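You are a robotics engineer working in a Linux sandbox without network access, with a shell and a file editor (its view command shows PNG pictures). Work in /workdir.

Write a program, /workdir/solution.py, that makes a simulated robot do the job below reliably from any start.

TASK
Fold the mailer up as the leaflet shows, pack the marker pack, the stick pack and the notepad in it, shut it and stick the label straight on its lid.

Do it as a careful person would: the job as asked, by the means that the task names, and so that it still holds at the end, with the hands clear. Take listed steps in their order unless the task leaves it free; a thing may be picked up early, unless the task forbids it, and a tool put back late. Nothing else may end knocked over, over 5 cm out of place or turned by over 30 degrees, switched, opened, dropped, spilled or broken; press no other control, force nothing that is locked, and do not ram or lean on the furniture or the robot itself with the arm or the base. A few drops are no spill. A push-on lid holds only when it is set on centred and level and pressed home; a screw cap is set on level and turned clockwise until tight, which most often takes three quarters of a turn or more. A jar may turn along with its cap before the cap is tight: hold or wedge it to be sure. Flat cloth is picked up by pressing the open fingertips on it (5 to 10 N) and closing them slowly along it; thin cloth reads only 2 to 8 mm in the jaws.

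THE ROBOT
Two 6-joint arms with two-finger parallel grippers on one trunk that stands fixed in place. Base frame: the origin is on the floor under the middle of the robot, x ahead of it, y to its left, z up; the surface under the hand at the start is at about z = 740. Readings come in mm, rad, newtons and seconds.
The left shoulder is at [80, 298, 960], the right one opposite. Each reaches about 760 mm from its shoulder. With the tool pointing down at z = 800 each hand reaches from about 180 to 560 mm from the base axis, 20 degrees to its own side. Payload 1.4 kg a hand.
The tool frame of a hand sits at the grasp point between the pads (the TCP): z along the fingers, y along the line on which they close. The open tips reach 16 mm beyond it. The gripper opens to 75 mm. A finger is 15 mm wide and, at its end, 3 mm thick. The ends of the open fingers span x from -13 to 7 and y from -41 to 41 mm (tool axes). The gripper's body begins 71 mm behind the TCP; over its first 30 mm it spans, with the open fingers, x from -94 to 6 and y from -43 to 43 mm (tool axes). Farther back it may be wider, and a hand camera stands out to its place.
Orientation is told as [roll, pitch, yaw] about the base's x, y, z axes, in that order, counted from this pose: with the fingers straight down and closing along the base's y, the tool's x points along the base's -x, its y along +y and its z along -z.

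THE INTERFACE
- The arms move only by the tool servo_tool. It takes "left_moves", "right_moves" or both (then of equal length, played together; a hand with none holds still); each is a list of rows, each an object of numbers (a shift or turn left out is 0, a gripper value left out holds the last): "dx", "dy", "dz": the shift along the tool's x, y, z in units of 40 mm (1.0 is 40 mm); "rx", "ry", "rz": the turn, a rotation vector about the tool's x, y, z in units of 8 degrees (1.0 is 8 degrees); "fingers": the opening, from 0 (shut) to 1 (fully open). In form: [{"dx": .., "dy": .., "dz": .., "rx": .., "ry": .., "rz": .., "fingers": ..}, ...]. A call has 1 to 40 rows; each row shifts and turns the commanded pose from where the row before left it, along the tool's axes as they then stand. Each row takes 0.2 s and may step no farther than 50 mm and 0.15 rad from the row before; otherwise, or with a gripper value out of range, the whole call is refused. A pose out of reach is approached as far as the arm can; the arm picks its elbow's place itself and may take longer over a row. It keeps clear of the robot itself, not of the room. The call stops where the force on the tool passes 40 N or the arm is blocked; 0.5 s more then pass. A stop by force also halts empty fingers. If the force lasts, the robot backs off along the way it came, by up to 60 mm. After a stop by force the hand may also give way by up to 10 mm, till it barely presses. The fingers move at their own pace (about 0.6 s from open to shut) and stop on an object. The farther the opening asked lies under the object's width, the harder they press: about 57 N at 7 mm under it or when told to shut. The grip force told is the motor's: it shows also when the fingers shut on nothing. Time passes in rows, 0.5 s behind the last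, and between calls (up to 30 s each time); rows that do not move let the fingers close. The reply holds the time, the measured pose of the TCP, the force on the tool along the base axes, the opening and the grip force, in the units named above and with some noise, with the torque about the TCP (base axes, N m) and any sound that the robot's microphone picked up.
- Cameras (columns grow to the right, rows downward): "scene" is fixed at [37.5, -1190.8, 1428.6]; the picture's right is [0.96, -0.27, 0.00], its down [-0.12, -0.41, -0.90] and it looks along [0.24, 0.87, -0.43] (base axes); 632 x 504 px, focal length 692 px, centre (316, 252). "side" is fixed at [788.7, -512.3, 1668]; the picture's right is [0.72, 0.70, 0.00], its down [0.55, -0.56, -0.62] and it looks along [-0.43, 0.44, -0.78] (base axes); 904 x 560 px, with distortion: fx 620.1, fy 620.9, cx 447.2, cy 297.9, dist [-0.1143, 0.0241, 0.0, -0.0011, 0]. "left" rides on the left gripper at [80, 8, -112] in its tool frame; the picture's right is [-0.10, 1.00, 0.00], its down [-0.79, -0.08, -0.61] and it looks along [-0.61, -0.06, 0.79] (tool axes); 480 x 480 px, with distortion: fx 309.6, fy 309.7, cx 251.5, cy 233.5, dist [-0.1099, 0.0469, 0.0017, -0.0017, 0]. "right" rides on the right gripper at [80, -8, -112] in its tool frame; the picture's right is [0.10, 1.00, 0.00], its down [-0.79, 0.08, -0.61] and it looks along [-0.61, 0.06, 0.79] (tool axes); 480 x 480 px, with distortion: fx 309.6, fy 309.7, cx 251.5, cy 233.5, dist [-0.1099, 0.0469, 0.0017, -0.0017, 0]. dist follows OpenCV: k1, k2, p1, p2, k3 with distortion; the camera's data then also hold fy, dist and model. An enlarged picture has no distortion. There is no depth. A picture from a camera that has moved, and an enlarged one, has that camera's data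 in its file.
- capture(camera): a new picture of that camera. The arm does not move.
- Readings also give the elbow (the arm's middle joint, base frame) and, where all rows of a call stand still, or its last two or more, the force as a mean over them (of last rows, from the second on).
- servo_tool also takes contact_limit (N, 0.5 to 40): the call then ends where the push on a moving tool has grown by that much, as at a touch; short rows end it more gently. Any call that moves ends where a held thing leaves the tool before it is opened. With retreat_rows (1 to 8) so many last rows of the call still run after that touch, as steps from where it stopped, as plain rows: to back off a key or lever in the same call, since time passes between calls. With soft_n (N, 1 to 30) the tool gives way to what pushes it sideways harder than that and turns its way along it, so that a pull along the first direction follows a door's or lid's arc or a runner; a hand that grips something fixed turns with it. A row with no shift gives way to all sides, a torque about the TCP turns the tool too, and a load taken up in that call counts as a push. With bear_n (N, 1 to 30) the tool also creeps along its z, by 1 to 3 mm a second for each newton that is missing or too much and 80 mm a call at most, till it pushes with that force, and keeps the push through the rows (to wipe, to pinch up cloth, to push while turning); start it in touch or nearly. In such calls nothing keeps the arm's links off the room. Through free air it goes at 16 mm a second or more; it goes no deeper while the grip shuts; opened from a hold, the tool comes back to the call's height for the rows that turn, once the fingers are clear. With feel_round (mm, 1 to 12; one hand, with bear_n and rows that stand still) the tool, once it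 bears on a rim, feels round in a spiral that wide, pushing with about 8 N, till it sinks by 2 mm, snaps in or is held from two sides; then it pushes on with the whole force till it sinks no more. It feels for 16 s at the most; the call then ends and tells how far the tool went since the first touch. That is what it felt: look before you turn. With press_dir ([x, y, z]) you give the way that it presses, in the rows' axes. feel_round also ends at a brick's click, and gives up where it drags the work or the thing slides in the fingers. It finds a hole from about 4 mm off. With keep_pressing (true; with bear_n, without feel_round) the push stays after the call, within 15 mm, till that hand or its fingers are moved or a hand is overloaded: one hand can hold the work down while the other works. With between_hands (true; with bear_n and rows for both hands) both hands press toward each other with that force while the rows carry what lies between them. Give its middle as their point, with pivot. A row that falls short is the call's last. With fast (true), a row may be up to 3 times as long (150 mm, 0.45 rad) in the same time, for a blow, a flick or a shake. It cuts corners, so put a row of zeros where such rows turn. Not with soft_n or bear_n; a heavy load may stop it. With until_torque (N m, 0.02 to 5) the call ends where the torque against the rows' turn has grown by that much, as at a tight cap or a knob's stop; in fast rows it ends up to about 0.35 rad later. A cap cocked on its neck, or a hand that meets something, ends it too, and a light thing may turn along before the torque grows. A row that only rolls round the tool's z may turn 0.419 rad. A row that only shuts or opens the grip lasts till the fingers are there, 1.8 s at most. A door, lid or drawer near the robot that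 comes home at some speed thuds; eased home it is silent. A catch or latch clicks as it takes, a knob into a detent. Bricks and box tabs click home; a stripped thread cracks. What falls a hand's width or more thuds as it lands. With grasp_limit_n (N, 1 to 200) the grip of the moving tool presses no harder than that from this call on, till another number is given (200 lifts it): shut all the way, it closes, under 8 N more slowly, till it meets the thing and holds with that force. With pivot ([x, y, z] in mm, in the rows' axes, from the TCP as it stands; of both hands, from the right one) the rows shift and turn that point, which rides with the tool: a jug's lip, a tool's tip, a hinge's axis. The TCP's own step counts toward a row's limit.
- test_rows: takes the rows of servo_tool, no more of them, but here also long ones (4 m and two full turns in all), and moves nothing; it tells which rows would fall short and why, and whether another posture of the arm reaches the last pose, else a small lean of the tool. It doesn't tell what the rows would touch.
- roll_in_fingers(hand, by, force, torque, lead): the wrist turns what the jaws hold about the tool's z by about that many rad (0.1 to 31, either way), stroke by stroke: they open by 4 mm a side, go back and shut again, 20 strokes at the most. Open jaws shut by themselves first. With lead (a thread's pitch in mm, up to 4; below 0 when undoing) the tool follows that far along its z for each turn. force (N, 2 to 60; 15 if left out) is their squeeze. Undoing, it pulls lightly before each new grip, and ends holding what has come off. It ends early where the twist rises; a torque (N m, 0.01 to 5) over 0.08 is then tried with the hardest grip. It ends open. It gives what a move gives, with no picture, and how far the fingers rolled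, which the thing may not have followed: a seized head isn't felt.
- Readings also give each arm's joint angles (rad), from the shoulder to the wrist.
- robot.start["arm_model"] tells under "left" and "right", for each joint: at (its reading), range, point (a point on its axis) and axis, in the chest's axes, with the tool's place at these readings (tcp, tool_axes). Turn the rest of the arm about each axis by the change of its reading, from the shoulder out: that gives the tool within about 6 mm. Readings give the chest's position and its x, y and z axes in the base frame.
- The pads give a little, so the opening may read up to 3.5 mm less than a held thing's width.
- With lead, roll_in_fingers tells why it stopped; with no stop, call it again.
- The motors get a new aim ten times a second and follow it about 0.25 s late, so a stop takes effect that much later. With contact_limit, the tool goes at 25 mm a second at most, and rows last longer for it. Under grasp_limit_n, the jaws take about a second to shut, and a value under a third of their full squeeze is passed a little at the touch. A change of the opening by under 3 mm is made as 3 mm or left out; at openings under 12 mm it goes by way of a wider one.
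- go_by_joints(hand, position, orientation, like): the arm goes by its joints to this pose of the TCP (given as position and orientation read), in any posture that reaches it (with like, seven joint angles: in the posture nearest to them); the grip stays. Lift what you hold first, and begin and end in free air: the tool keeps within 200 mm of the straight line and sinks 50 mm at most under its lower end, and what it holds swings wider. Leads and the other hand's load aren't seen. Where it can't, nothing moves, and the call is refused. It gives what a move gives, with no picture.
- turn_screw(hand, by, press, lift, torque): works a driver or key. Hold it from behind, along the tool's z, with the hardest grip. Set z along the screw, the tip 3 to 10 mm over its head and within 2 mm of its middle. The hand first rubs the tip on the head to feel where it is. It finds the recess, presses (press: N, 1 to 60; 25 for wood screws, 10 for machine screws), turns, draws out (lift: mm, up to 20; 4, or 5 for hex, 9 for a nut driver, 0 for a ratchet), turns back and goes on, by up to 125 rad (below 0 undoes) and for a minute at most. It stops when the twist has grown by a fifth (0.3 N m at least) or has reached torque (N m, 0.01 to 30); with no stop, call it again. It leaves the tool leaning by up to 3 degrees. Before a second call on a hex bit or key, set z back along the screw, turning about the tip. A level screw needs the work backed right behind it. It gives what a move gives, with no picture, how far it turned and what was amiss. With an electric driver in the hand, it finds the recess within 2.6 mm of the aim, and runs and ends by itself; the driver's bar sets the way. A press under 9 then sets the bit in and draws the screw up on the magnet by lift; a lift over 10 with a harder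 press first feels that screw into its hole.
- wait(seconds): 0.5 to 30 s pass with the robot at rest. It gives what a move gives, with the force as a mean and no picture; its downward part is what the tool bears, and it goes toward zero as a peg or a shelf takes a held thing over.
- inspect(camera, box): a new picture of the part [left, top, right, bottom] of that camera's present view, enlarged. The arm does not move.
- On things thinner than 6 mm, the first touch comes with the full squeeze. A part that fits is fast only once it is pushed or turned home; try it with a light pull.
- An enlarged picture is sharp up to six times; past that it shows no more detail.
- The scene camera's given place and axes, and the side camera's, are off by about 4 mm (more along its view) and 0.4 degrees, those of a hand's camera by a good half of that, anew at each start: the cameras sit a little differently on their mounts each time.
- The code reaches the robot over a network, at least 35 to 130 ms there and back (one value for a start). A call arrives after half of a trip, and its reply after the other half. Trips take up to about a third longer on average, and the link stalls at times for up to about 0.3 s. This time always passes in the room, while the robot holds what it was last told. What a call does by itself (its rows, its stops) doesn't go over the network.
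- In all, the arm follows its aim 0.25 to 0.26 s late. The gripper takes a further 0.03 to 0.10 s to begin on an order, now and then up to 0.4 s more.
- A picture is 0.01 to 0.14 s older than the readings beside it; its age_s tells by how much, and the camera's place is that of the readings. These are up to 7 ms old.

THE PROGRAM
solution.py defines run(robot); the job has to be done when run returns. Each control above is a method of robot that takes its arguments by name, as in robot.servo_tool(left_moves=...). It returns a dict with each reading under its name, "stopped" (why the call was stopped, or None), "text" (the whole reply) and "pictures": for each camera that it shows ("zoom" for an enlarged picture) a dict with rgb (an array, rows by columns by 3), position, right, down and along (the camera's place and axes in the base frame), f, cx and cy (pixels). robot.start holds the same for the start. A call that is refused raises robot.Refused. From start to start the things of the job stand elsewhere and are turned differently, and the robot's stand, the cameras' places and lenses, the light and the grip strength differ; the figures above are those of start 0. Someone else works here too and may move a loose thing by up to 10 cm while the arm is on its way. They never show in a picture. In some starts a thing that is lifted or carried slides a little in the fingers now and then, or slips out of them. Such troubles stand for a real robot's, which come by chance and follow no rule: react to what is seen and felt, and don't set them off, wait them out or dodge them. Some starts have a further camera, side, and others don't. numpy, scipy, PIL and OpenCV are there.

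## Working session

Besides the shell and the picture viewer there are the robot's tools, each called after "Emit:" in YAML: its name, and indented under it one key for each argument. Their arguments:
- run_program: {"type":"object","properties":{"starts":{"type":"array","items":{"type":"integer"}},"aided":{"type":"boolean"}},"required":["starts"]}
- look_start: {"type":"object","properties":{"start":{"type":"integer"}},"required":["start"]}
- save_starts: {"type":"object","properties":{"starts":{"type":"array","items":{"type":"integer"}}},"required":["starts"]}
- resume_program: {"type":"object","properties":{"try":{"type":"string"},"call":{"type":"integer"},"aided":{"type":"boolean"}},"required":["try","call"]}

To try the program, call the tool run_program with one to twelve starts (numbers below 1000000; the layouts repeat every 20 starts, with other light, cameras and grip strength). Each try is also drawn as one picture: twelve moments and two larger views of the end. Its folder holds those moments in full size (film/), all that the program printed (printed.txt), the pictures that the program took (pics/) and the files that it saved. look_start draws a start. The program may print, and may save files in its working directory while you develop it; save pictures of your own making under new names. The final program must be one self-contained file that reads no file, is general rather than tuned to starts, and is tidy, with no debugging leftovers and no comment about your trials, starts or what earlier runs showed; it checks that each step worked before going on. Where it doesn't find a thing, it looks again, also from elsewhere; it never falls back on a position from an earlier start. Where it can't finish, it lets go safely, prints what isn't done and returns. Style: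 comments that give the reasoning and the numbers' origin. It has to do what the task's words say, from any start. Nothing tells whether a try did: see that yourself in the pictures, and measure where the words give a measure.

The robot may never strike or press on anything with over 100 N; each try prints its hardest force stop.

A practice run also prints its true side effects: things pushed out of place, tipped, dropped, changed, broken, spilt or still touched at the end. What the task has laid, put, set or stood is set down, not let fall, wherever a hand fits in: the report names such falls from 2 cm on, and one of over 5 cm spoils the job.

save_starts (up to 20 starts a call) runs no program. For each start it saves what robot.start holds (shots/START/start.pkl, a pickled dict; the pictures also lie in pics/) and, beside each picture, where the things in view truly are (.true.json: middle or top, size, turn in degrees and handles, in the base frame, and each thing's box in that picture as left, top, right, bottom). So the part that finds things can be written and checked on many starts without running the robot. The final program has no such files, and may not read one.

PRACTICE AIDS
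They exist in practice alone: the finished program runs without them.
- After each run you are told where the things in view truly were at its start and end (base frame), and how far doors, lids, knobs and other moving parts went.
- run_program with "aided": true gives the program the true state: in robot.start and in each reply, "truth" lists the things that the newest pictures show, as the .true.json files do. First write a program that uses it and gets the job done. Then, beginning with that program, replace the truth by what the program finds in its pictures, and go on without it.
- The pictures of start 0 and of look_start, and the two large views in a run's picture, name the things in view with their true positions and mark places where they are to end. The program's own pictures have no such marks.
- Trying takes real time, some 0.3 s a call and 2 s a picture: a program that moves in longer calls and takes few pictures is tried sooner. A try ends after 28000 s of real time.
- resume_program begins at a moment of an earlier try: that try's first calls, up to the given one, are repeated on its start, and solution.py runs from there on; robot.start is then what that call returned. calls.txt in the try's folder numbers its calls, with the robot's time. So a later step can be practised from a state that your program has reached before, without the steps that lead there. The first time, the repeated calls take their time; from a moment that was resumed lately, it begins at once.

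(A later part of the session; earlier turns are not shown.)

```bash
cd /workdir && cat src/e_paths.py
```

```text
# ------------------------------------------------- the ways of the fingertips

HAND = {-1: 'left', 1: 'right'}       # the hand on each side of the mailer's x
SIGN = {'left': -1, 'right': 1}
SETTING = 8                           # seconds that a crease takes to set while it is held


class Crease:
    """The crease of a panel where it now lies: `out` points along the unfolded panel and `up` is
    the side that it folds to. `along` picks a place on the crease, as on the flat blank."""

    def __init__(self, box, name, along):
        parent, point, axis, _ = PANELS[name]
        rot, shift = box.frames()[parent]
        self.origin = rot @ (vec(*point, 0) * (1 - abs(axis)) + along * abs(axis)) + shift
        self.axis, self.up = rot @ axis, rot[:, 2]
        self.out = np.cross(self.up, self.axis)

    def radial(self, angle):
        return cos(angle) * self.out + sin(angle) * self.up

    def at(self, angle, radius):
        return self.origin + radius * self.radial(angle)

    def force(self, angle, inward, onward=0.0):
        return onward * self.radial(angle + 90) - inward * self.radial(angle)

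    def pad(self, lean, finger, pitch=0.0):
        """Tool axes that turn the pad of one finger toward the crease, the tip ahead. A pitch
        along the crease, away from the robot, lengthens the reach."""
        pointing = cos(pitch) * leaning(-self.out, lean) + sin(pitch) * np.sign(self.axis[0]) * self.axis
        return tool_axes(finger * self.out, pointing)


def peel_path(crease, length, push, finger, top=28, gap=75):
    """No finger gets under the flat card, so a pad pushes against its edge and lifts it by friction."""
    rot = crease.pad(6 if gap > 60 else 10, finger)
    at = lambda angle, radius, *force: Aim(crease.at(angle, radius) - CARD / 2 * Z, rot, gap, finger, crease.force(angle, *force))
    return [at(0, length + 10, 0), at(0, length, min(push, 8), -6), at(0, length, push, -5),
            *[at(angle, length, push, min(push / 4, 0.3 * angle)) for angle in (3, 6, 9, *np.linspace(12, top, int(top / 14)))]]


def fold_path(crease, length, start, end, finger, gap=75, pitch=0):
    """Wedges the pad under the raised edge, which rides 12 mm above the tip, and goes on with
    the tip on the panel's face."""
    aims = []
    for angle in [start, *range(int(start) + 12, end, 14), end]:
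        rot = crease.pad(np.interp(angle, (60, 120), (24, 10)), finger, np.interp(angle, (30, 90), (0, pitch)))
        at = crease.at(angle, length) + 12 * rot[:, 2] if angle < 66 else crease.at(angle, length - 14)
        at[2] = max(at[2], TABLE + 3)
        aims.append(Aim(at + CARD / 2 * crease.radial(angle - 90), rot, np.interp(angle, (90, 140), (gap, min(gap, 55))), finger,
                        crease.force(angle, np.interp(angle, (30, 65), (3, 0)), 2)))
    return [aims[0].but(15 * crease.out, push=0 * Z)] + aims


def lift_path(box, sign):
    """Wedges the pad under a side flap's peeled edge and pushes the flap upright. It curls on
    the way, so the tip draws in."""
    crease = Crease(box, named('outer', sign), 0)
    return [Aim(crease.at(angle, radius), crease.pad(lean, -sign), 75, -sign, crease.force(angle, push, push))
            for angle, radius, lean, push in ((0.5, 152, 26, 0), (0.5, 128, 26, 2), (10, 122, 26, 1.5), (25, 116, 26, 1),
                                              (45, 108, 22, 1), (65, 98, 15, 1), (82, 90, 8, 1))]


def wall_grips(box, side):
    """A hand reaches in over its own side and pinches the front wall."""
    across, ahead, _ = box.axes.T
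    return [Aim(Crease(box, 'front', SIGN[side] * x).at(box.folds['front'], 45), tool_axes(finger * ahead, leaning(-SIGN[side] * across, pitch)),
                26, box=box.without('front')) for x, pitch in ((62, 35), (46, 48), (40, 15)) for finger in (1, -1)]


def twist_path(crease, radius, angles, slant, finger):
    """The jaws hold a panel at this radius and turn it. They point along the crease, downward,
    slanted toward the crease by so many degrees."""
    along = crease.axis * -np.sign(crease.axis[2] or 1)
    aims = []
    for angle in angles:
        rot = tool_axes(finger * crease.radial(angle + 90), cos(slant) * along - sin(slant) * crease.radial(angle))
        aims.append(Aim(crease.at(angle, radius) + 16 * rot[:, 2], rot, -10))
    return aims


def raise_path(box, sign, start, end, last=37):
    """The jaws hold a standing back ear and turn it, and with it the back wall, about the
    wall's crease. The tool ends at the tilt `last`; past 40 degrees its camera would meet the
    front wall."""
    aims, (across, ahead, _) = [], box.axes.T
    for angle in np.linspace(start, end, int((end - start) / 8) + 2):
        tcp = Crease(box.but({'back': angle}), named('back ear', sign), 104).at(92, 42)
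        rot = tool_axes(-across, leaning(ahead, last + angle - end))
        aims.append(Aim(tcp + 16 * rot[:, 2] + 12 * ahead * (angle > start), rot, -10, push=-3 * Z * (angle > start)))
    return aims


def roll_path(box, sign):
    """The fingertips raise a side flap's outer wall; any higher, they would only curl the flap. The
    outer finger keeps that wall up while the inner one turns the inner wall down over the ears. The
    tool ends tilted so far that the edge of its body, 87 mm behind the tips, can press on the roll."""
    across, ahead, _ = box.axes.T

    def aim(x, z, lean, pitch, gap, push=0.0):
        rot = turn(ahead, sign * lean) @ tool_axes(-across, leaning(ahead, pitch))
        return Aim(box.at(sign * x, 34, z), rot, gap, sign, -push * sign * across)

    return [aim(235, 30, 45, 40, 8), aim(190, 30, 45, 40, 8, 1), aim(167, 47, 45, 42, 10, 1), aim(141, 68, 45, 46, 16, 1.5),
            aim(113, 82, 45, 50, 32, 2), aim(94, 91, 45, 50, 45, 2), aim(76, 95, 45, 50, 54, 2), aim(62, 84, 40, 50, 60, 2),
            aim(57, 66, 22, 50, 54, 1), aim(61, 50, 5, 50, 46), aim(70, 38, 0, 50, 36), aim(84, 31, 0, 50, 22), aim(94, 29, 0, 50, 13)]


def back_ear_path(box, sign, start=12, end=155):
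    return fold_path(Crease(box, named('back ear', sign), 90), 60, start, end, -sign, pitch=22)


def tray_paths(box):
    """For each hand, the aims that take the most reach or room while the tray is folded."""
    paths = {}
    for sign, side in HAND.items():
        ear = Crease(box.but({'front': 88}), named('front ear', sign), -108)
        peels = peel_path(Crease(box, named('back ear', sign), 90), 60, 6, -sign), peel_path(Crease(box, named('top', sign), 0), 70, 9, -sign)
        paths[side] = [*roll_path(box, sign)[:5], lift_path(box, sign)[0], *back_ear_path(box, sign)[::3], peels[0][2], peels[1][0],
                       *twist_path(ear, 40, (20, 150), 0, sign), *raise_path(box, sign, 0, 32, 42)[::5]]
    return paths


def wing_twist(box, sign, end=105, pitch=50):
    crease, start = Crease(box, named('wing', sign), 207), box.folds[named('wing', sign)]
    return twist_path(crease, 38, np.linspace(start, end, 9), pitch, sign)


def wing_squeeze(box, sign, gap=15, pitch=55):
    """From the side, the near finger ploughs a half-folded wing on past square. By then the far
    finger lies behind the lid, so that shutting the jaws folds the wing on."""
    crease = Crease(box, named('wing', sign), 198)
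    rot = tool_axes(sign * crease.up, leaning(-crease.out, pitch))

    def aim(out, up, rise, opening, push=0.0):
        return Aim(crease.origin + out * crease.out + up * crease.up + rise * Z, rot, opening, sign, -push * crease.out)

    return [aim(62, 28, 0, 50), aim(36, 30, 0, 50), aim(22, 40, 0, 56, 2), aim(6, 44, 6, 58, 2), aim(-12, 42, 14, 58, 2),
            aim(-26, 36, 14, 48, 2), aim(-28, gap - CARD / 2, 14, gap, 2)]


def flap_paths(box):
    """The right jaws take the tuck flap and turn it level, which is as far as the wrist goes; then
    they fold it on by pushing the lid back, and draw the lid upright again. Folded to 120
    degrees the flap keeps the spring that holds the lid shut."""
    plans = []
    for slant, x in ((28, 25), (15, 35), (40, 40)):
        def aim(lid, angle, tilt=None, gap=-10):
            then = box.but({'lid': lid, 'flap': angle})
            crease = Crease(then, 'flap', x)
            tilt = angle if tilt is None else tilt
            rot = tool_axes(crease.radial(tilt + 90), -sin(slant) * box.axes[:, 0] - cos(slant) * crease.radial(tilt))
            return Aim(crease.at(angle, 30), rot, gap, box=then.without('flap'))
        first = aim(box.folds['lid'], box.folds['flap'], max(box.folds['flap'], 22))
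        plans.append([first.but(-45 * first.rot[:, 2], gap=46), first, aim(0, 40), aim(-5, 66), aim(-12, 92),
                      *[aim(lean, 84 - lean) for lean in (-24, -36, -20, -4, 14, 2)]])
    return plans


def shut_paths(box, more=0, gap=44):
    """The right jaws straddle the ridge between lid and flap: the far fingertip pushes the lid down
    while the near one keeps the flap turned in past the 103 degrees at which it clears the
    front wall, by so many `more`. The gap keeps the near tip 10 mm short of the flap's edge, which would jam
    on the pad. Once the flap is in, the near finger swings out and the far one goes on alone. Each
    plan has three aims to straddle the ridge, eight to lower the lid and three to press it home."""
    (across, ahead, _), plans = box.axes.T, []
    for slant, x in ((42, 20), (30, 20)):
        def axes(lean):
            return turn(across, lean) @ tool_axes(-ahead, leaning(-across, slant))

        def aim(lid, lean):
            crease, flap = Crease(box.but({'lid': lid}), 'flap', x), np.interp(lid, (17, 42), (111, 114 + more))
            near = crease.at(flap, (gap * cos(lid - lean) - CARD) / sin(flap)) + CARD / 2 * crease.radial(flap - 90)
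            return Aim(near, axes(lean), gap, 1, -2.5 * sin(lid) * Z).seen_from(-1)

        ridge, ahead_by = Crease(box, 'flap', x), max(box.folds['lid'] - 2, 0)
        path = [Aim(ridge.at(box.folds['flap'] - 25, 40), axes(16 + ahead_by), gap, 1).seen_from(-1)]
        path += [Aim(ridge.at(0, rise) - 6 * ridge.up, axes(lean + ahead_by), gap, -1, -push * Z)
                 for rise, lean, push in ((15, 12, 1), (-3, 8, 2))]
        for lid, lean in ((17, 3), (24, 4), (31, 7), (38, 11), (45, 15), (52, 20), (59, 25), (66, 30)):
            late = max(0, min(ahead_by + 17, 52) - lid)     # a lid that hangs forward is taken where it is
            path.append(aim(lid + late, lean + late))
        path += [Aim(box.at(x, y, z), axes(lean), opening, -1, -5 * Z - 1.5 * ahead)
                 for y, z, lean, opening in ((-10, 94, 20, 57), (-9, 85, 8, 75), (-10, 68, 5, 75))]
        plans.append(path)
    return plans


def flap_edge(box, x=0):
    return Crease(box, 'flap', x).at(box.folds['flap'], 59)


def reopen_paths(box):
    """The near pad of the right jaws pushes the flap's edge up and back. That force has far more leverage
    on the lid's hinge than on the flap's, so it raises the lid. A crease keeps some 0.6 of the way that
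    it is held bent, so the lid has to go well past upright."""
    (across, ahead, _), plans = box.axes.T, []
    for share, (slant, lean, x) in itertools.product((1, 0.5, 0), ((42, 42, 20), (30, 42, 20), (30, 56, 20), (42, 56, 40))):
        rot, path = turn(across, lean) @ tool_axes(-ahead, leaning(-across, slant)), []
        for lid in np.linspace(box.folds['lid'], -share * (0.4 * box.folds['lid'] + 9), 7):
            then = box.but({'lid': lid})
            path.append(Aim(flap_edge(then, x) + 22 * rot[:, 2], rot, 75, 1, -1.5 * rot[:, 1], box=then.without('flap', 'lid')))
        before = path[0].but(12 * rot[:, 1], push=0 * Z)
        plans.append([before.but(-50 * rot[:, 2]), before, *path])
    return plans
```

```bash
cd /workdir && cat src/f_work.py
```

```text
# ------------------------------------------------ what the hands do again and again

class Worker:
    def __init__(self, rig, room, eyes):
        self.rig, self.room, self.eyes = rig, room, eyes
        self.holding = room.holding

    @property
    def box(self):
        return self.room.box

    def look(self, expected=None):
        """Measures the mailer's place anew, and those folds that may have changed."""
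        self.eyes.track(expected or {})

    def achieve(self, what, done, attempt, tries=4):
        """Repeats an attempt, which is told how many have failed, till it has worked."""
        for failed in range(tries):
            if done():
                return
            attempt(failed)
        if not done():
            raise Unfinished(f'could not {what}')

    def press(self, aims, force):
        """Brings fingertips that stand over the card down on it with this force. The height is
        known to about 5 mm and an arm gives 1 mm for 2.5 N, so that goes in steps."""
        self.rig.move({side: aim.but(-3 * Z) for side, aim in aims.items()}, step=15)
        for _ in range(2):
            self.rig.move({side: aim.but(push=-force * Z) for side, aim in aims.items()}, step=15)
            aims = {side: aim.but(np.clip((self.rig.arms[side].force[2] - force) / 2.5, -4, 4) * Z)
                    for side, aim in aims.items()}
        self.holding |= {side: aim.but(push=-force * Z) for side, aim in aims.items()}

    def bear(self, side, aim, force, tries=6):
        """Goes on down from an aim, 2 mm at most a step, till the hand bears with this force."""
        arm = self.rig.arms[side]
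        for share in np.minimum(1, -aim.push[2] / force + np.arange(1, tries + 1) / 3):
            aim = aim.but(np.clip((arm.force[2] + aim.push[2]) / 4, -2, 2) * Z, push=-share * force * Z)
            self.rig.go(side, aim, step=6)
        return aim

    def reach(self, side, aim, **options):
        """Takes a hand to where its work begins, and the other one, if idle, out of the way."""
        if self.room.clearance(side, [aim], touching=0) < -12 and self.rig.arms[side].reaches([aim]):
            raise Unfinished(f'the {side} hand has no room')
        if not self.room.travel(side, aim, apart=120, **options):
            raise Unfinished(f'the {side} hand was held up')

    def fingertip(self, side, tracks, work=(), push=-20 * Z, leans=(20, 38), later=()):
        """Aims for the shut fingers along one of these lists of points, the earlier the better, leaning
        away from the aims `work` of the other hand and from the mailer as it will be `later`; and their room."""
        other = self.rig.arms[OTHER[side]].sweep(work)

        def aims(index, lean, way, camera):
            return [Aim(point, turn(vec(sin(way), -cos(way), 0), lean) @ turn(Z, camera) @ DOWN) for point in tracks[index]]

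        @functools.cache
        def room(choice):
            return self.room.clearance(side, [aim.but(push=push) for aim in aims(*choice)], [self.box, *later], other)

        def worth(choice):      # 25 mm are room enough; an upright hand presses more steadily
            return min(room(choice), 25) - abs(choice[1]) / 10 - 6 * choice[0]

        ways = [(0, 0), *itertools.product(leans, range(0, 360, 45))]
        choice = max(((index, *way, camera) for index in range(len(tracks)) for way in ways for camera in range(-90, 91, 45)), key=worth)
        for _ in range(2):
            index, lean, way, camera = choice
            choice = max(((index, lean + a, way + b, camera + c) for a in (0, -6, 6) for b in (0, -16, 16) for c in (0, -16, 16)), key=worth)
        return aims(*choice), room(choice)

    def hold(self, side, spots, work, force=24, brace=0 * Z):
        """Presses the mailer on the table, where the hand has room to push sideways by `brace` too."""
        (aim,), _ = self.fingertip(side, [[self.box.at(*spot, CARD)] for spot in spots], work, brace - force * Z)
        self.reach(side, aim.but(25 * Z))
        self.press({side: aim}, force)

    def let_go(self, *sides):
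        aims = {side: self.holding.pop(side).but(push=0 * Z) for side in sides}
        if aims:
            self.rig.move({side: [aim.but(4 * Z), aim.but(30 * Z)] for side, aim in aims.items()}, step=20)

    def pinch(self, side, aim, gap, force, by=45):
        """Takes a standing panel between the jaws and tells if it is there: card reads 2 to 3 mm."""
        self.reach(side, aim.but(-by * aim.rot[:, 2], gap=gap))
        self.rig.go(side, aim.but(gap=gap), step=20)
        self.rig.go(side, aim, grasp_limit_n=force)
        self.rig.wait(1)
        self.holding[side] = aim
        return self.rig.arms[side].gap > 1

    def withdraw(self, side, gap=30, by=45):
        """Takes the push off and opens the jaws, so that they take nothing along, and draws them out."""
        aim = self.rig.arms[side].aim.but(push=0 * Z)
        self.holding.pop(side, None)
        self.rig.go(side, aim, aim.but(gap=gap), grasp_limit_n=200)
        self.rig.go(side, aim.but(-by * aim.rot[:, 2], gap=gap), step=20)

    def stand_clear(self):
        """Lets go of everything, and takes both hands out to their sides."""
        for side in list(self.holding):
            self.withdraw(side, max(26, self.rig.arms[side].aim.gap))
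        for side in [*OTHER, 'left']:       # the right one may have stood in the left one's way
            if np.linalg.norm(self.rig.arms[side].here().at - self.room.park(side).at) > 30:
                self.room.travel(side, self.room.park(side), apart=0)


# ------------------------------------------------------------ sliding the mailer


def footprint(box):
    """Points around each panel, as seen from above."""
    return np.vstack([hull + share * (np.roll(hull, 1, 0) - hull) for hull in box.hulls() for share in (0, 0.25, 0.5, 0.75)])


def pose_of(box):
    return vec(box.x, box.y, box.yaw)


class Mover(Worker):
    best_place = vec(385, 15, -90)      # the middle of where both arms reach all the work

    def free_map(self):
        """How far each cell is from clutter, the robot's column and the things."""
        column = np.linalg.norm(MAP[..., :2], axis=-1) - 90
        return np.min([self.room.clutter, column] + [thing.flat_gap(MAP) for thing in self.room.things.values()], axis=0)

    def tracks(self, poses):
        """Where the mailer's footprint lies at each of these poses."""
        x, y, _ = self.box.local(footprint(self.box)).T
        c, s = cos(poses[:, 2:]), sin(poses[:, 2:])
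        return np.stack([poses[:, :1] + c * x - s * y, poses[:, 1:2] + s * x + c * y], -1)

    def place_for(self, paths, most=800):
        """The place near to the best one where the mailer lies free, its base on the table, and the
        hands have 12 mm of room for paths(box). All is reckoned as a cost in mm of distance, and lack
        of room costs `most` at worst. No fingertip finds a footing where the table ends just
        before the front wall's edge."""
        room, free = self.room, self.free_map()
        poses = self.best_place + np.array(list(itertools.product(range(-75, 46, 10), range(-75, 241, 15), range(-35, 29, 7))))
        cost = np.linalg.norm((poses - self.best_place) * (2, 1, 5), axis=1) + 0.6 * np.maximum(35 - on_map(free, self.tracks(poses)).min(1), 0) ** 2
        cost += 20 * np.maximum(room.edge + 80 + 100 * abs(cos(poses[:, 2])) - poses[:, 0], 0)
        if self.box.folds['front'] < 30:
            cost += 100 * (abs(poses[:, 0] - 129 - room.edge - 5) < 20)
        best = cost.min() + most, cost.argmin()
        for index in np.argsort(cost):
            if cost[index] < best[0]:
                gap = self.room_for(paths, Mailer(*poses[index], self.box.folds), 12 - np.sqrt((best[0] - cost[index]) / 2))
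                best = min(best, (cost[index] + 2 * max(12 - gap, 0) ** 2, index))
        return Mailer(*poses[best[1]], self.box.folds)

    def room_for(self, paths, box, floor=0):
        """The hands' least room on paths(box); the count ends early once it is under the floor."""
        least = np.inf
        for side, aims in paths(box).items():
            if least > floor:
                least = min(least, self.room.clearance(side, aims, floor=floor))
        return least

    def route(self, goal):
        """Poses from the mailer's present one to the goal: by way of one of many chance places for
        turning, either way round, whichever keeps clear and on the table and is short."""
        chance, free, start = np.random.default_rng(0), self.free_map(), pose_of(self.box)
        shares, found = np.linspace(0, 1, 13)[:, None], []
        for spread in [0] + [70] * 400:
            end = vec(goal.x, goal.y, start[2] + wrap(goal.yaw - start[2]))
            end[2] -= 360 * np.sign(end[2] - start[2]) * (spread > 0 and chance.random() < 0.25)
            first, second = (start + share * (end - start) + chance.normal(0, spread, 3) * (1, 1, 0.2) for share in (1 / 3, 2 / 3))
            poses = np.vstack([a + shares[1:] * (b - a) for a, b in ((start, first), (first, second), (second, end))])
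            tracks = self.tracks(np.vstack([start, poses]))
            middle = tracks.mean(1)
            crowding = np.maximum(25 - on_map(free, tracks).min(1), 0) + np.maximum(0, [self.room.edge + 110 - middle[:, 0], middle[:, 0] - 540]).sum(0)
            found.append((np.linalg.norm(np.diff(tracks, axis=0), axis=2).mean(1).sum() + 10 * crowding.max() + 2 * crowding.sum(), poses))
        return min(found, key=lambda own: own[0])[1]

    def grip_for(self, poses, force=10):
        """Paths for a fingertip of each hand, on card that lies flat on the table all the way and
        well apart, so that they steer the mailer's turn."""
        box, room = self.box, self.room
        grid = np.array(list(itertools.product(range(-220, 221, 22), range(-110, 300, 22))), float)
        flat = [PANELS[name][3] for name, (rot, shift) in box.frames().items() if rot[2, 2] > 0.998 and box.local(shift)[2] < 8]
        around = [grid + step for step in vec((18, 18), (18, -18), (-18, 18), (-18, -18))]
        spots = grid[np.all([np.any([outline_distance(own, outline) == 0 for outline in flat], 0) for own in around], 0)]
        tracks = np.array([[Mailer(*pose).at(*spot, CARD) for pose in poses] for spot in spots])
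        tracks = tracks[tracks[..., 0].min(1) > room.edge + 25]
        apart = (tracks[:, None, :, 1] - tracks[None, :, :, 1]).min(2)
        ease = lambda y: -np.maximum(np.linalg.norm(tracks[..., :2] - (60, y), axis=2).max(1) - 400, 0) - abs(tracks[..., 0] - 380).max(1) / 4
        worth = np.minimum(apart, 240) + ease(300)[:, None] + ease(-300)[None]
        boxes = [Mailer(*pose, box.folds) for pose in poses]
        for rank in np.argsort(-worth, axis=None)[:240:4]:
            for pitch, lean, swing in ((12, 0, 0), (0, 0, 60), (0, 18, 0), (25, 22, 0)):
                paths = {side: [Aim(at, turn(X, lean * SIGN[side]) @ turn(Y, -pitch) @ turn(Z, swing * SIGN[side]) @ DOWN, box=own,
                                    push=-force * Z + 0.3 * force * way / max(np.linalg.norm(way), 1))
                                for at, way, own in zip(tracks[index], np.diff(tracks[index], axis=0, prepend=tracks[index, :1]), boxes)]
                         for side, index in zip(('left', 'right'), np.unravel_index(rank, worth.shape))}
                if all(room.clearance(side, [path[i]], other=self.rig.arms[OTHER[side]].sweep([paths[OTHER[side]][i]])) > 8
                       for i in (0, -1, len(poses) // 2) for side, path in paths.items()):
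                    return paths
        return None

    def stroke(self, paths):
        """Slides the mailer under the fingertips. The soft wrists trail, so at the end they are sent
        on by what they read to be short."""
        rig, firsts = self.rig, {side: path[0].but(push=0 * Z) for side, path in paths.items()}
        for side, aim in firsts.items():
            if not self.room.travel(side, aim.but(25 * Z)):
                raise Unfinished(f'the {side} hand was held up')
        self.press(firsts, -paths['left'][0].push[2])
        ends = {side: rig.arms[side].here().at + path[-1].at - path[0].at for side, path in paths.items()}
        going = rig.move({side: [aim.but(self.holding[side].at - path[0].at) for aim in path[1:]] for side, path in paths.items()}, step=20)
        for _ in range(2 * going):
            rig.move({side: rig.arms[side].aim.but(np.clip(end - rig.arms[side].here().at, -15, 15) * (1, 1, 0))
                      for side, end in ends.items()}, step=10)
        self.holding |= {side: rig.arms[side].here().but(gap=0) for side in paths}
        self.let_go(*paths)

    def lies_at(self, goal, within):
        return np.hypot(goal.x - self.box.x, goal.y - self.box.y) < within and abs(wrap(goal.yaw - self.box.yaw)) < 0.3 * within

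    def drag_to(self, goal, within=10):
        """The fingertips slip as well, so the mailer follows them only part of the way."""
        share, weights = 0.75, vec(1, 1, 3)     # a degree counts as 3 mm
        for _ in range(12):
            if self.lies_at(goal, within):
                return
            start = pose_of(self.box)
            changes = np.vstack([0 * start, self.route(goal) - start])
            length = np.linalg.norm(np.diff(changes, axis=0) * weights, axis=1).cumsum()
            for most in (150, 90, 50):
                part = changes[np.linspace(0, min(np.searchsorted(length, most) + 1, len(length)), 7).round().astype(int)]
                paths = self.grip_for(start + part / share)
                if paths:
                    self.stroke(paths)
                    break
            else:
                return
            self.room.box = self.box.moved(dict(zip(POSE, part[-1])))
            self.look()
            meant, gone = part[-1] * weights, (pose_of(self.box) - start) * weights
            gone[2] = wrap(gone[2] / 3) * 3
            share = np.clip(share * (1 + gone @ meant / (meant @ meant)) / 2, 0.5, 1)

    def lead_to(self, goal, within):
        """Once the front wall stands, one hand leads the mailer by it, borne up a little so that it slides easily.
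        It goes as much of the way as it has room for, and then takes a new grip."""
        for _ in range(6):
            if self.lies_at(goal, within):
                return
            boxes = [Mailer(*pose, self.box.folds) for pose in np.vstack([pose_of(self.box), self.route(goal)])[::4]]
            for count in (10, 7, 4, 2):
                ways = {side: self.room.best(side, list(zip(*[wall_grips(box, side) for box in boxes[:count]])), enough=8) for side in OTHER}
                side = max(ways, key=lambda side: ways[side][1])
                if ways[side][1] > 0:
                    break
            if ways[side][1] < -8:
                return
            path = [aim.but(gap=-10) for aim in ways[side][0]]
            if self.pinch(side, path[0], 26, 40):
                self.room.make_way(side, path, 60)
                self.rig.go(side, *[aim.but(3 * Z) for aim in path], path[-1], step=12, degrees=3)
                self.room.box = boxes[count - 1]
            self.withdraw(side, 26)
            self.look()

    def make_room(self, paths):
        """Slides the mailer to a better place if the hands lack reach or room for paths(box)."""
        for within in (10, 6):
            if self.room_for(paths, self.box) < 2:
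                (self.lead_to if self.box.folds['front'] > 70 else self.drag_to)(self.place_for(paths), within)
```

```bash
cd /workdir && cat src/b_motion.py src/c_room.py
```

```text
class Aim:
    """A place for one hand: the tool has the axes `rot`, its fingers are `gap` mm apart, and the
    end of one finger (`finger` = -1 or 1 along the tool's y; 0 is midway between the two) is at
    `at`. The hand pushes with the force `push`, at a point that lies `lever` from that end.
    `box` is the mailer as it will then stand, where the hand has changed it on the way."""

    def __init__(self, at, rot, gap=0.0, finger=0, push=(0, 0, 0), lever=(0, 0, 0), box=None):
        self.at, self.rot, self.gap, self.finger, self.box = np.array(at, float), rot, gap, finger, box
        self.push, self.lever = np.array(push, float), np.array(lever, float)

    def but(self, by=(0, 0, 0), **changes):
        new = Aim(**(vars(self) | changes))
        new.at = new.at + by
        return new

    @property
    def tcp(self):
        return self.at - self.rot @ vec(0, self.finger * max(self.gap, 0) / 2, 16)

    def seen_from(self, finger):
        return self.but(self.rot[:, 1] * (finger - self.finger) * max(self.gap, 0) / 2, finger=finger)

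    def toward(self, goal, share):
        own = self.seen_from(goal.finger)
        mix = lambda a, b: a + share * (b - a)
        rot = own.rot @ turn(share * turn_vector(own.rot.T @ goal.rot))
        return Aim(mix(own.at, goal.at), rot, mix(own.gap, goal.gap), goal.finger, mix(own.push, goal.push),
                   mix(own.lever, goal.lever))


class Arm:
    """One arm: what it was last told, what it reads, and how its readings are off."""

    def __init__(self, start, side):
        self.side, self.chain = side, Chain(start, side)
        self.error, self.true = np.zeros(12), self.chain
        self.load = np.zeros((0, 4))        # spheres of what the jaws carry, in the tool's frame
        self.read(start)
        self.rest()

    def read(self, reply):
        get = lambda name: reply[f'{self.side}_{name}']
        self.reading = vec(*get('position')), Rotation.from_euler('xyz', get('orientation')).as_matrix() @ DOWN
        self.q = self.chain.solve(*self.reading, vec(*get('joint angles'))[MOVING])[0]
        self.force, self.gap = vec(*get('force')), get('opening')

    def rest(self, gap=None):
        """At the start, and after a stop, the command lies where the tool is."""
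        self.told, self.aim = self.reading, self.aim_at(self.q, self.gap if gap is None else gap)
        self.wanted, self.drag, self.unsure = self.q, np.zeros(6), False

    def fall_short(self):
        """Where the robot ends a call short of its aims, the command is left at a pose that can only
        be guessed from the readings."""
        self.wanted, self.aim, self.unsure = self.q, self.aim_at(self.q, self.aim.gap).but(push=self.aim.push, lever=self.aim.lever), True
        self.told = self.command(self.aim)

    def correct(self):
        """Takes up the errors found so far."""
        self.true = self.chain.off_by(self.error)
        self.aim = self.aim_at(self.wanted, self.aim.gap).but(push=self.aim.push, lever=self.aim.lever)

    def aim_at(self, q, gap):
        position, rot = self.true.pose(q)
        return Aim(position + 16 * rot[:, 2], rot, gap)

    def here(self, finger=0):
        return self.aim_at(self.q, self.gap).seen_from(finger)

    def joints_for(self, aim, near=None):
        """Joint angles for an aim and their miss: near the given ones if that reaches it, else
        from a half-bent arm that points at the aim."""
        found = [] if near is None else [self.true.solve(aim.tcp, aim.rot, near)]
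        if not found or found[0][1] > 1:
            way = aim.at - self.true.points[0]
            q = np.r_[np.arctan2(way[1], way[0]) * self.true.axes[0, 2], np.radians([35, 100, 45, 90, 0])]
            found.append(self.true.solve(aim.tcp, aim.rot, q))
        return min(found, key=lambda result: round(result[1] / 3))

    def bulks(self, aims):
        """For each aim what the arm fills, as (true spheres, spheres as read and as told); None
        where the aim is out of reach."""
        q, (low, high) = None, self.chain.limits.T
        for aim in aims:
            q, miss = self.joints_for(aim, q)
            asked = q + self.true.give(q, aim.at + aim.lever, aim.push)
            within = miss < 1 and (asked > low + 0.04).all() and (asked < high - 0.04).all() and self.chain.handy(q)
            yield self.bulk(q, aim.gap, *[asked][:int(aim.push.any())]) if within else None

    def bulk(self, q, gap, *asked):
        return (self.true.spheres(q, gap, self.load),
                np.vstack([self.chain.spheres(own, gap, self.load[:0]) for own in (q, *asked)]))

    def sweep(self, aims=()):
        """All that the arm fills at these aims, or else where it now is."""
        bulks = [bulk for bulk in self.bulks(aims) if bulk] or [self.bulk(self.q, self.gap)]
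        return tuple(np.vstack(part) for part in zip(*bulks))

    def reaches(self, aims):
        return all(self.bulks(aims))

    def between(self, start, goal):
        """Aims up to a goal, at most 30 mm apart. The tool turns as it does when the joints turn
        evenly, so it never passes the end of the wrist's range."""
        q0, q1 = (self.joints_for(aim, self.wanted)[0] for aim in (start, goal))
        count = int(max(np.abs(q1 - q0).max() / 0.13, np.linalg.norm(goal.tcp - start.tcp) / 30)) + 1
        aims = []
        for share in np.arange(1, count) / count:
            rot = self.true.pose(q0 + share * (q1 - q0))[1]
            aims.append(Aim(start.tcp + share * (goal.tcp - start.tcp) + 16 * rot[:, 2], rot,
                            start.gap + share * (goal.gap - start.gap)))
        return aims + [goal]

    def rows_to(self, goal, step, degrees):
        """The wrist follows its aim about 0.1 s later than the big joints do. That throws the fingers off
        their path by half of the way that the wrist alone carries them in a row, so that is kept short too."""
        wrist_only = np.r_[self.wanted[:3], self.joints_for(goal, self.wanted)[0][3:]]
        swing = np.linalg.norm(self.true.pose(wrist_only)[0] - self.true.pose(self.wanted)[0])
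        return max(_rows_needed((self.aim.tcp, self.aim.rot), (goal.tcp, goal.rot), step, degrees),
                   int(swing / min(step, 20)) + 1)

    def command(self, aim):
        """The pose to ask for. It lies beyond the aim by what the soft joints give under the push
        and by what friction holds each one back in the way that it is turning."""
        q, _ = self.joints_for(aim, self.wanted)
        self.drag, self.wanted = np.clip(self.drag + 2 * (q - self.wanted), -FRICTION, FRICTION), q
        asked = q + self.drag + self.true.give(q, aim.at + aim.lever, aim.push)
        return self.chain.pose(np.clip(asked, *self.chain.limits.T))


def _rows_needed(a, b, step, degrees):
    return max(1, int(np.ceil(max(np.linalg.norm(b[0] - a[0]) / step,
                                  np.degrees(np.linalg.norm(turn_vector(a[1].T @ b[1]))) / degrees) - 1e-6)))


class Rig:
    """The robot, moved by aims in the true base frame."""

    def __init__(self, robot):
        self.robot = robot
        self.arms = {side: Arm(robot.start, side) for side in OTHER}
        self.reply, self.clicks = robot.start, 0

    def take(self, reply):
        self.reply = reply
        self.clicks += reply['text'].count('click')
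        for arm in self.arms.values():
            arm.read(reply)
        return reply

    def move(self, paths, step=40, degrees=7.5, carrying=False, **options):
        """Leads each hand through its list of aims; lists for both hands are played together.
        step and degrees are the most that an aim advances in a row of 0.2 s."""
        paths = {side: [path] if isinstance(path, Aim) else list(path) for side, path in paths.items()}
        arms = {side: self.arms[side] for side in paths}
        rows, heading_for = {side: [] for side in paths}, []
        for index in range(max(map(len, paths.values()))):
            goals = {side: path[min(index, len(path) - 1)] for side, path in paths.items()}
            count = max(arms[side].rows_to(goal, step, degrees) for side, goal in goals.items())
            for share in np.arange(1, count + 1) / count:
                ends = {}
                for side, arm in arms.items():
                    aim = arm.aim.toward(goals[side], share)
                    ends[side] = arm.command(aim), aim.gap
                # A change of push moves the command as well: keep that within a row's limits.
                parts = max(_rows_needed(arms[side].told, pose, max(min(45, 1.3 * step), 10), 8.2)
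                            for side, (pose, _) in ends.items())
                for side, (pose, gap) in ends.items():
                    rows[side] += self._rows(arms[side].told, pose, parts, gap)
                    arms[side].told = pose
                heading_for += [index] * parts
            for side, arm in arms.items():
                arm.aim = goals[side]
        for first in range(0, len(next(iter(rows.values()))), 40):
            self.take(self.robot.servo_tool(**{f'{side}_moves': own[first:first + 40]
                                               for side, own in rows.items()}, **options))
            stop = self.reply['stopped']
            if stop:
                row = re.search(r'row (\d+)', self.reply['text'])
                self.after_stop(paths)
                if carrying or 'left the tool' not in stop or not row:
                    return False
                # Card that glides out of the jaws is no mishap.
                index = heading_for[first + int(row[1]) - 1]
                return self.move({side: path[min(index, len(path) - 1):] for side, path in paths.items()},
                                 step, degrees, **options)
            if 'out of reach' in self.reply['text']:
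                self.wait(0.5)
                for arm in arms.values():
                    arm.fall_short()
                return False
        return True

    def after_stop(self, moved):
        """A stop sets the commands of both hands to where they are: an idle one bears down again."""
        idle = {side: arm.aim for side, arm in self.arms.items() if side not in moved and arm.aim.push.any()}
        for arm in self.arms.values():
            arm.rest(arm.aim.gap)
        if idle:
            self.move(idle, step=15)

    def pin(self, side):
        """Gives a hand in free air an absolute command, the pose that it is at."""
        arm = self.arms[side]
        (position, rot), joints = arm.reading, self.reply[f'{side}_joint angles']
        try:
            self.take(self.robot.go_by_joints(hand=side, position=position.tolist(), like=list(joints),
                                              orientation=Rotation.from_matrix(rot @ DOWN).as_euler('xyz').tolist()))
        except self.robot.Refused:
            return
        arm.rest(arm.aim.gap)
        arm.told = position, rot

    @staticmethod
    def _rows(start, end, count, gap):
        spin = turn_vector(start[1].T @ end[1]) / count
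        rows = []
        for i in range(count):
            shift = (start[1] @ turn(spin * i)).T @ (end[0] - start[0]) / count
            values = [*shift / 40, *np.degrees(spin) / 8, np.clip(gap / 75, 0, 1)]
            rows.append(dict(zip(('dx', 'dy', 'dz', 'rx', 'ry', 'rz', 'fingers'), map(float, values))))
        return rows

    def go(self, side, *aims, **options):
        return self.move({side: aims}, **options)

    def wait(self, seconds):
        if self.take(self.robot.wait(seconds=seconds))['stopped']:
            self.after_stop(())

    def touch(self, side, aim, depth=14, force=6):
        """Lowers the fingers in 2 mm steps from the aim till they bear on something. Returns the
        aim at that height, or None. The force reading holds up to 5 N of joint friction."""
        arm = self.arms[side]
        for down in range(0, depth + 1, 2):
            self.go(side, aim.but(-down * Z), step=15)
            if arm.force[2] > force:
                return aim.but(at=vec(*aim.at[:2], arm.here(aim.finger).at[2] + 0.08 * arm.force[2]))
        return None


# ------------------------------------------------------- finding room to move

CHEST = (130, 370, 870, 930)      # the plate that carries the arms: front, half width, bottom, top; the robot keeps 30 mm off it
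SHOULDER = 232                    # how far it keeps the middle of a gripper's body from the foot of that arm
CELL = 5.0                        # mm a cell of the map of the table
MAP = np.stack(np.meshgrid(np.arange(0, 1000, CELL), np.arange(-800, 800, CELL), TABLE, indexing='ij'), -1)[:, :, 0]


def tool_axes(closing, pointing):
    z = unit(pointing)
    y = unit(closing - z * (closing @ z))
    return np.column_stack([np.cross(y, z), y, z])


def leaning(toward, degrees):
    """A direction that points down and leans by so many degrees toward a level one."""
    return sin(degrees) * toward - cos(degrees) * Z


def on_map(values, points):
    cells = np.rint((points[..., :2] - MAP[0, 0, :2]) / CELL).astype(int)
    return values[np.clip(cells[..., 0], 0, len(values) - 1), np.clip(cells[..., 1], 0, values.shape[1] - 1)]


class Room:
    """What stands on the table, and ways for an arm between it."""

    def __init__(self, rig):
        self.rig = rig
        self.box = None
        self.things = {}        # name -> Block
        self.clutter = np.full(MAP.shape[:2], 1000.0)     # how far each cell is from anything else
        self.holding = {}       # side -> the aim at which that hand holds the mailer
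        self.tabs = {-1: 0, 1: 0}       # how many have clicked home on each side

    @contextlib.contextmanager
    def without(self, *names):
        """For planning: these things do not count as in the way."""
        things, self.things = self.things, {name: thing for name, thing in self.things.items() if name not in names}
        try:
            yield
        finally:
            self.things = things

    def gap(self, spheres, boxes):
        """The least distance of an arm from the table, the things and the mailer in each of these
        states. Clutter counts as 300 mm high."""
        gaps, low = [(spheres[:, 2] - spheres[:, 3]).min() - TABLE], spheres[spheres[:, 2] < TABLE + 330]
        if len(low):
            gaps += [min(panel_gaps(low, box).values()) for box in boxes if box]
            gaps += [thing.gap(low) for thing in self.things.values()]
            gaps.append((on_map(self.clutter, low) - low[:, 3]).min() + 10)
        return min(gaps)

    def gaps(self, side, aims, boxes, other, touching):
        """The arm's least gap at each of these aims, the last mm of the fingers aside; -inf out of reach."""
        for aim, bulk in zip(aims, self.rig.arms[side].bulks(aims)):
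            if bulk is None:
                yield -np.inf
                continue
            spheres, (x, y, z, r) = bulk[0], np.vstack(bulk).T
            chest = np.linalg.norm(np.maximum(0, [x - CHEST[0], abs(y) - CHEST[1], CHEST[2] - z, z - CHEST[3]]), axis=0) - r
            body = aim.tcp + aim.rot @ vec(-44, 0, -100)
            shoulder = np.linalg.norm(body - (*self.rig.arms[side].true.points[0, :2], min(body[2], 900)))
            if touching:
                spheres = spheres[(spheres[:, :3] - aim.at) @ aim.rot[:, 2] < -touching]
            yield min(3 * (chest.min() - 30), shoulder - SHOULDER, self.gap(spheres, [aim.box] if aim.box and touching else boxes),
                      np.inf if other is None else arms_gap(bulk, other))

    def clearance(self, side, aims, boxes=(), other=None, touching=45, floor=-np.inf):
        """The least of those gaps. The count ends early once it is under the floor."""
        least = np.inf
        for gap in self.gaps(side, aims, boxes, other, touching):
            least = min(least, gap)
            if least <= floor:
                break
        return least

    def best(self, side, plans, boxes=(), other=None, enough=np.inf, **options):
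        """Of several lists of aims for one job, the first with enough room or else the one with the most."""
        best = plans[0], -np.inf
        for plan in plans:
            room = self.clearance(side, plan, boxes, other, floor=best[1], **options)
            if room > best[1]:
                best = plan, room
            if room >= enough:
                break
        return best

    def park(self, side, gap=None):
        """A place out to the hand's own side, above all that stands on the table."""
        return Aim((290, 330 if side == 'left' else -330, TABLE + 190), DOWN, self.rig.arms[side].aim.gap if gap is None else gap)

    def make_way(self, side, aims, margin):
        """Parks the other hand, unless it holds the mailer, if it is near these aims."""
        other = OTHER[side]
        if (other not in self.holding and np.linalg.norm(self.rig.arms[other].aim.at - self.park(other).at) > 10
                and arms_gap(self.rig.arms[side].sweep(aims), self.rig.arms[other].sweep()) < margin):
            self.travel(other, self.park(other), apart=0)

    def way(self, side, goal, margin):
        """Aims through free air to a goal: straight, over the top or by way of the hand's own side,
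        whichever comes first with that margin; else the best of these and some chance detours."""
        arm, chance = self.rig.arms[side], np.random.default_rng(0)
        start, park = arm.aim.but(push=0 * Z), self.park(side, goal.gap)
        up = lambda aim, height: aim.but(max(0, TABLE + height - aim.at[2]) * Z)
        front = lambda aim: aim.but(-60 * X + 30 * Z)
        near = lambda aim: aim.but(chance.normal(0, 45, 3) - chance.uniform(0, 90) * aim.rot[:, 2])
        ways = [[], [up(start, 90), up(goal, 90)], [up(start, 150), up(goal, 150)], [front(start), front(goal)],
                [park], [up(start, 130), park, up(goal, 130)], [front(start), park, front(goal)],
                [up(start, 270), up(goal, 270)], [park, up(goal, 270)], [up(start, 270), park]]
        ways += [[near(start), *[near(park)] * (i % 2), near(goal)] for i in range(40)]
        halfway = (arm.wanted + arm.joints_for(goal, arm.wanted)[0]) / 2
        ways += [[arm.aim_at(chance.normal(halfway, np.radians([8, 12, 12, 20, 15, 25])), goal.gap)] for _ in range(50)]
        others, best = self.rig.arms[OTHER[side]].sweep(), (np.inf, None)
        ends = [(aim.at, gap - 2) for aim in (start, goal) for gap in self.gaps(side, [aim], [self.box], others, 0) if gap > -np.inf]
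        for way in ways:
            if best[1] is None or arm.reaches(way):
                path, lack = [aim for a, b in zip([start] + way, way + [goal]) for aim in arm.between(a, b)], 0
                for aim, gap in zip(path, self.gaps(side, path, [self.box], others, 0)):
                    # Where an end is tight, the margin is due only as the hand gets away from there.
                    due = min([margin] + [own + max(0, np.linalg.norm(aim.at - at) - 30) / 4 for at, own in ends])
                    lack += np.clip(due - gap, 0, 100) ** 2
                    if lack >= best[0]:
                        break
                else:
                    best = lack, path
                if lack == 0:
                    break
        return best[1]

    def travel(self, side, goal, margin=14, apart=20, **options):
        """Takes a hand to a goal; if it is held up, once more with a wider margin. The other hand
        makes way if it is not this far apart."""
        arm = self.rig.arms[side]
        arm.correct()
        for more in (0, 20):
            if apart:
                self.make_way(side, arm.between(arm.aim, goal), apart + 2 * more)
            if arm.unsure or np.linalg.norm(arm.here(arm.aim.finger).at - arm.aim.at) > 13:
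                self.rig.pin(side)
            if self.rig.move({side: self.way(side, goal, margin + more)}, **options):
                return True
        return False
```

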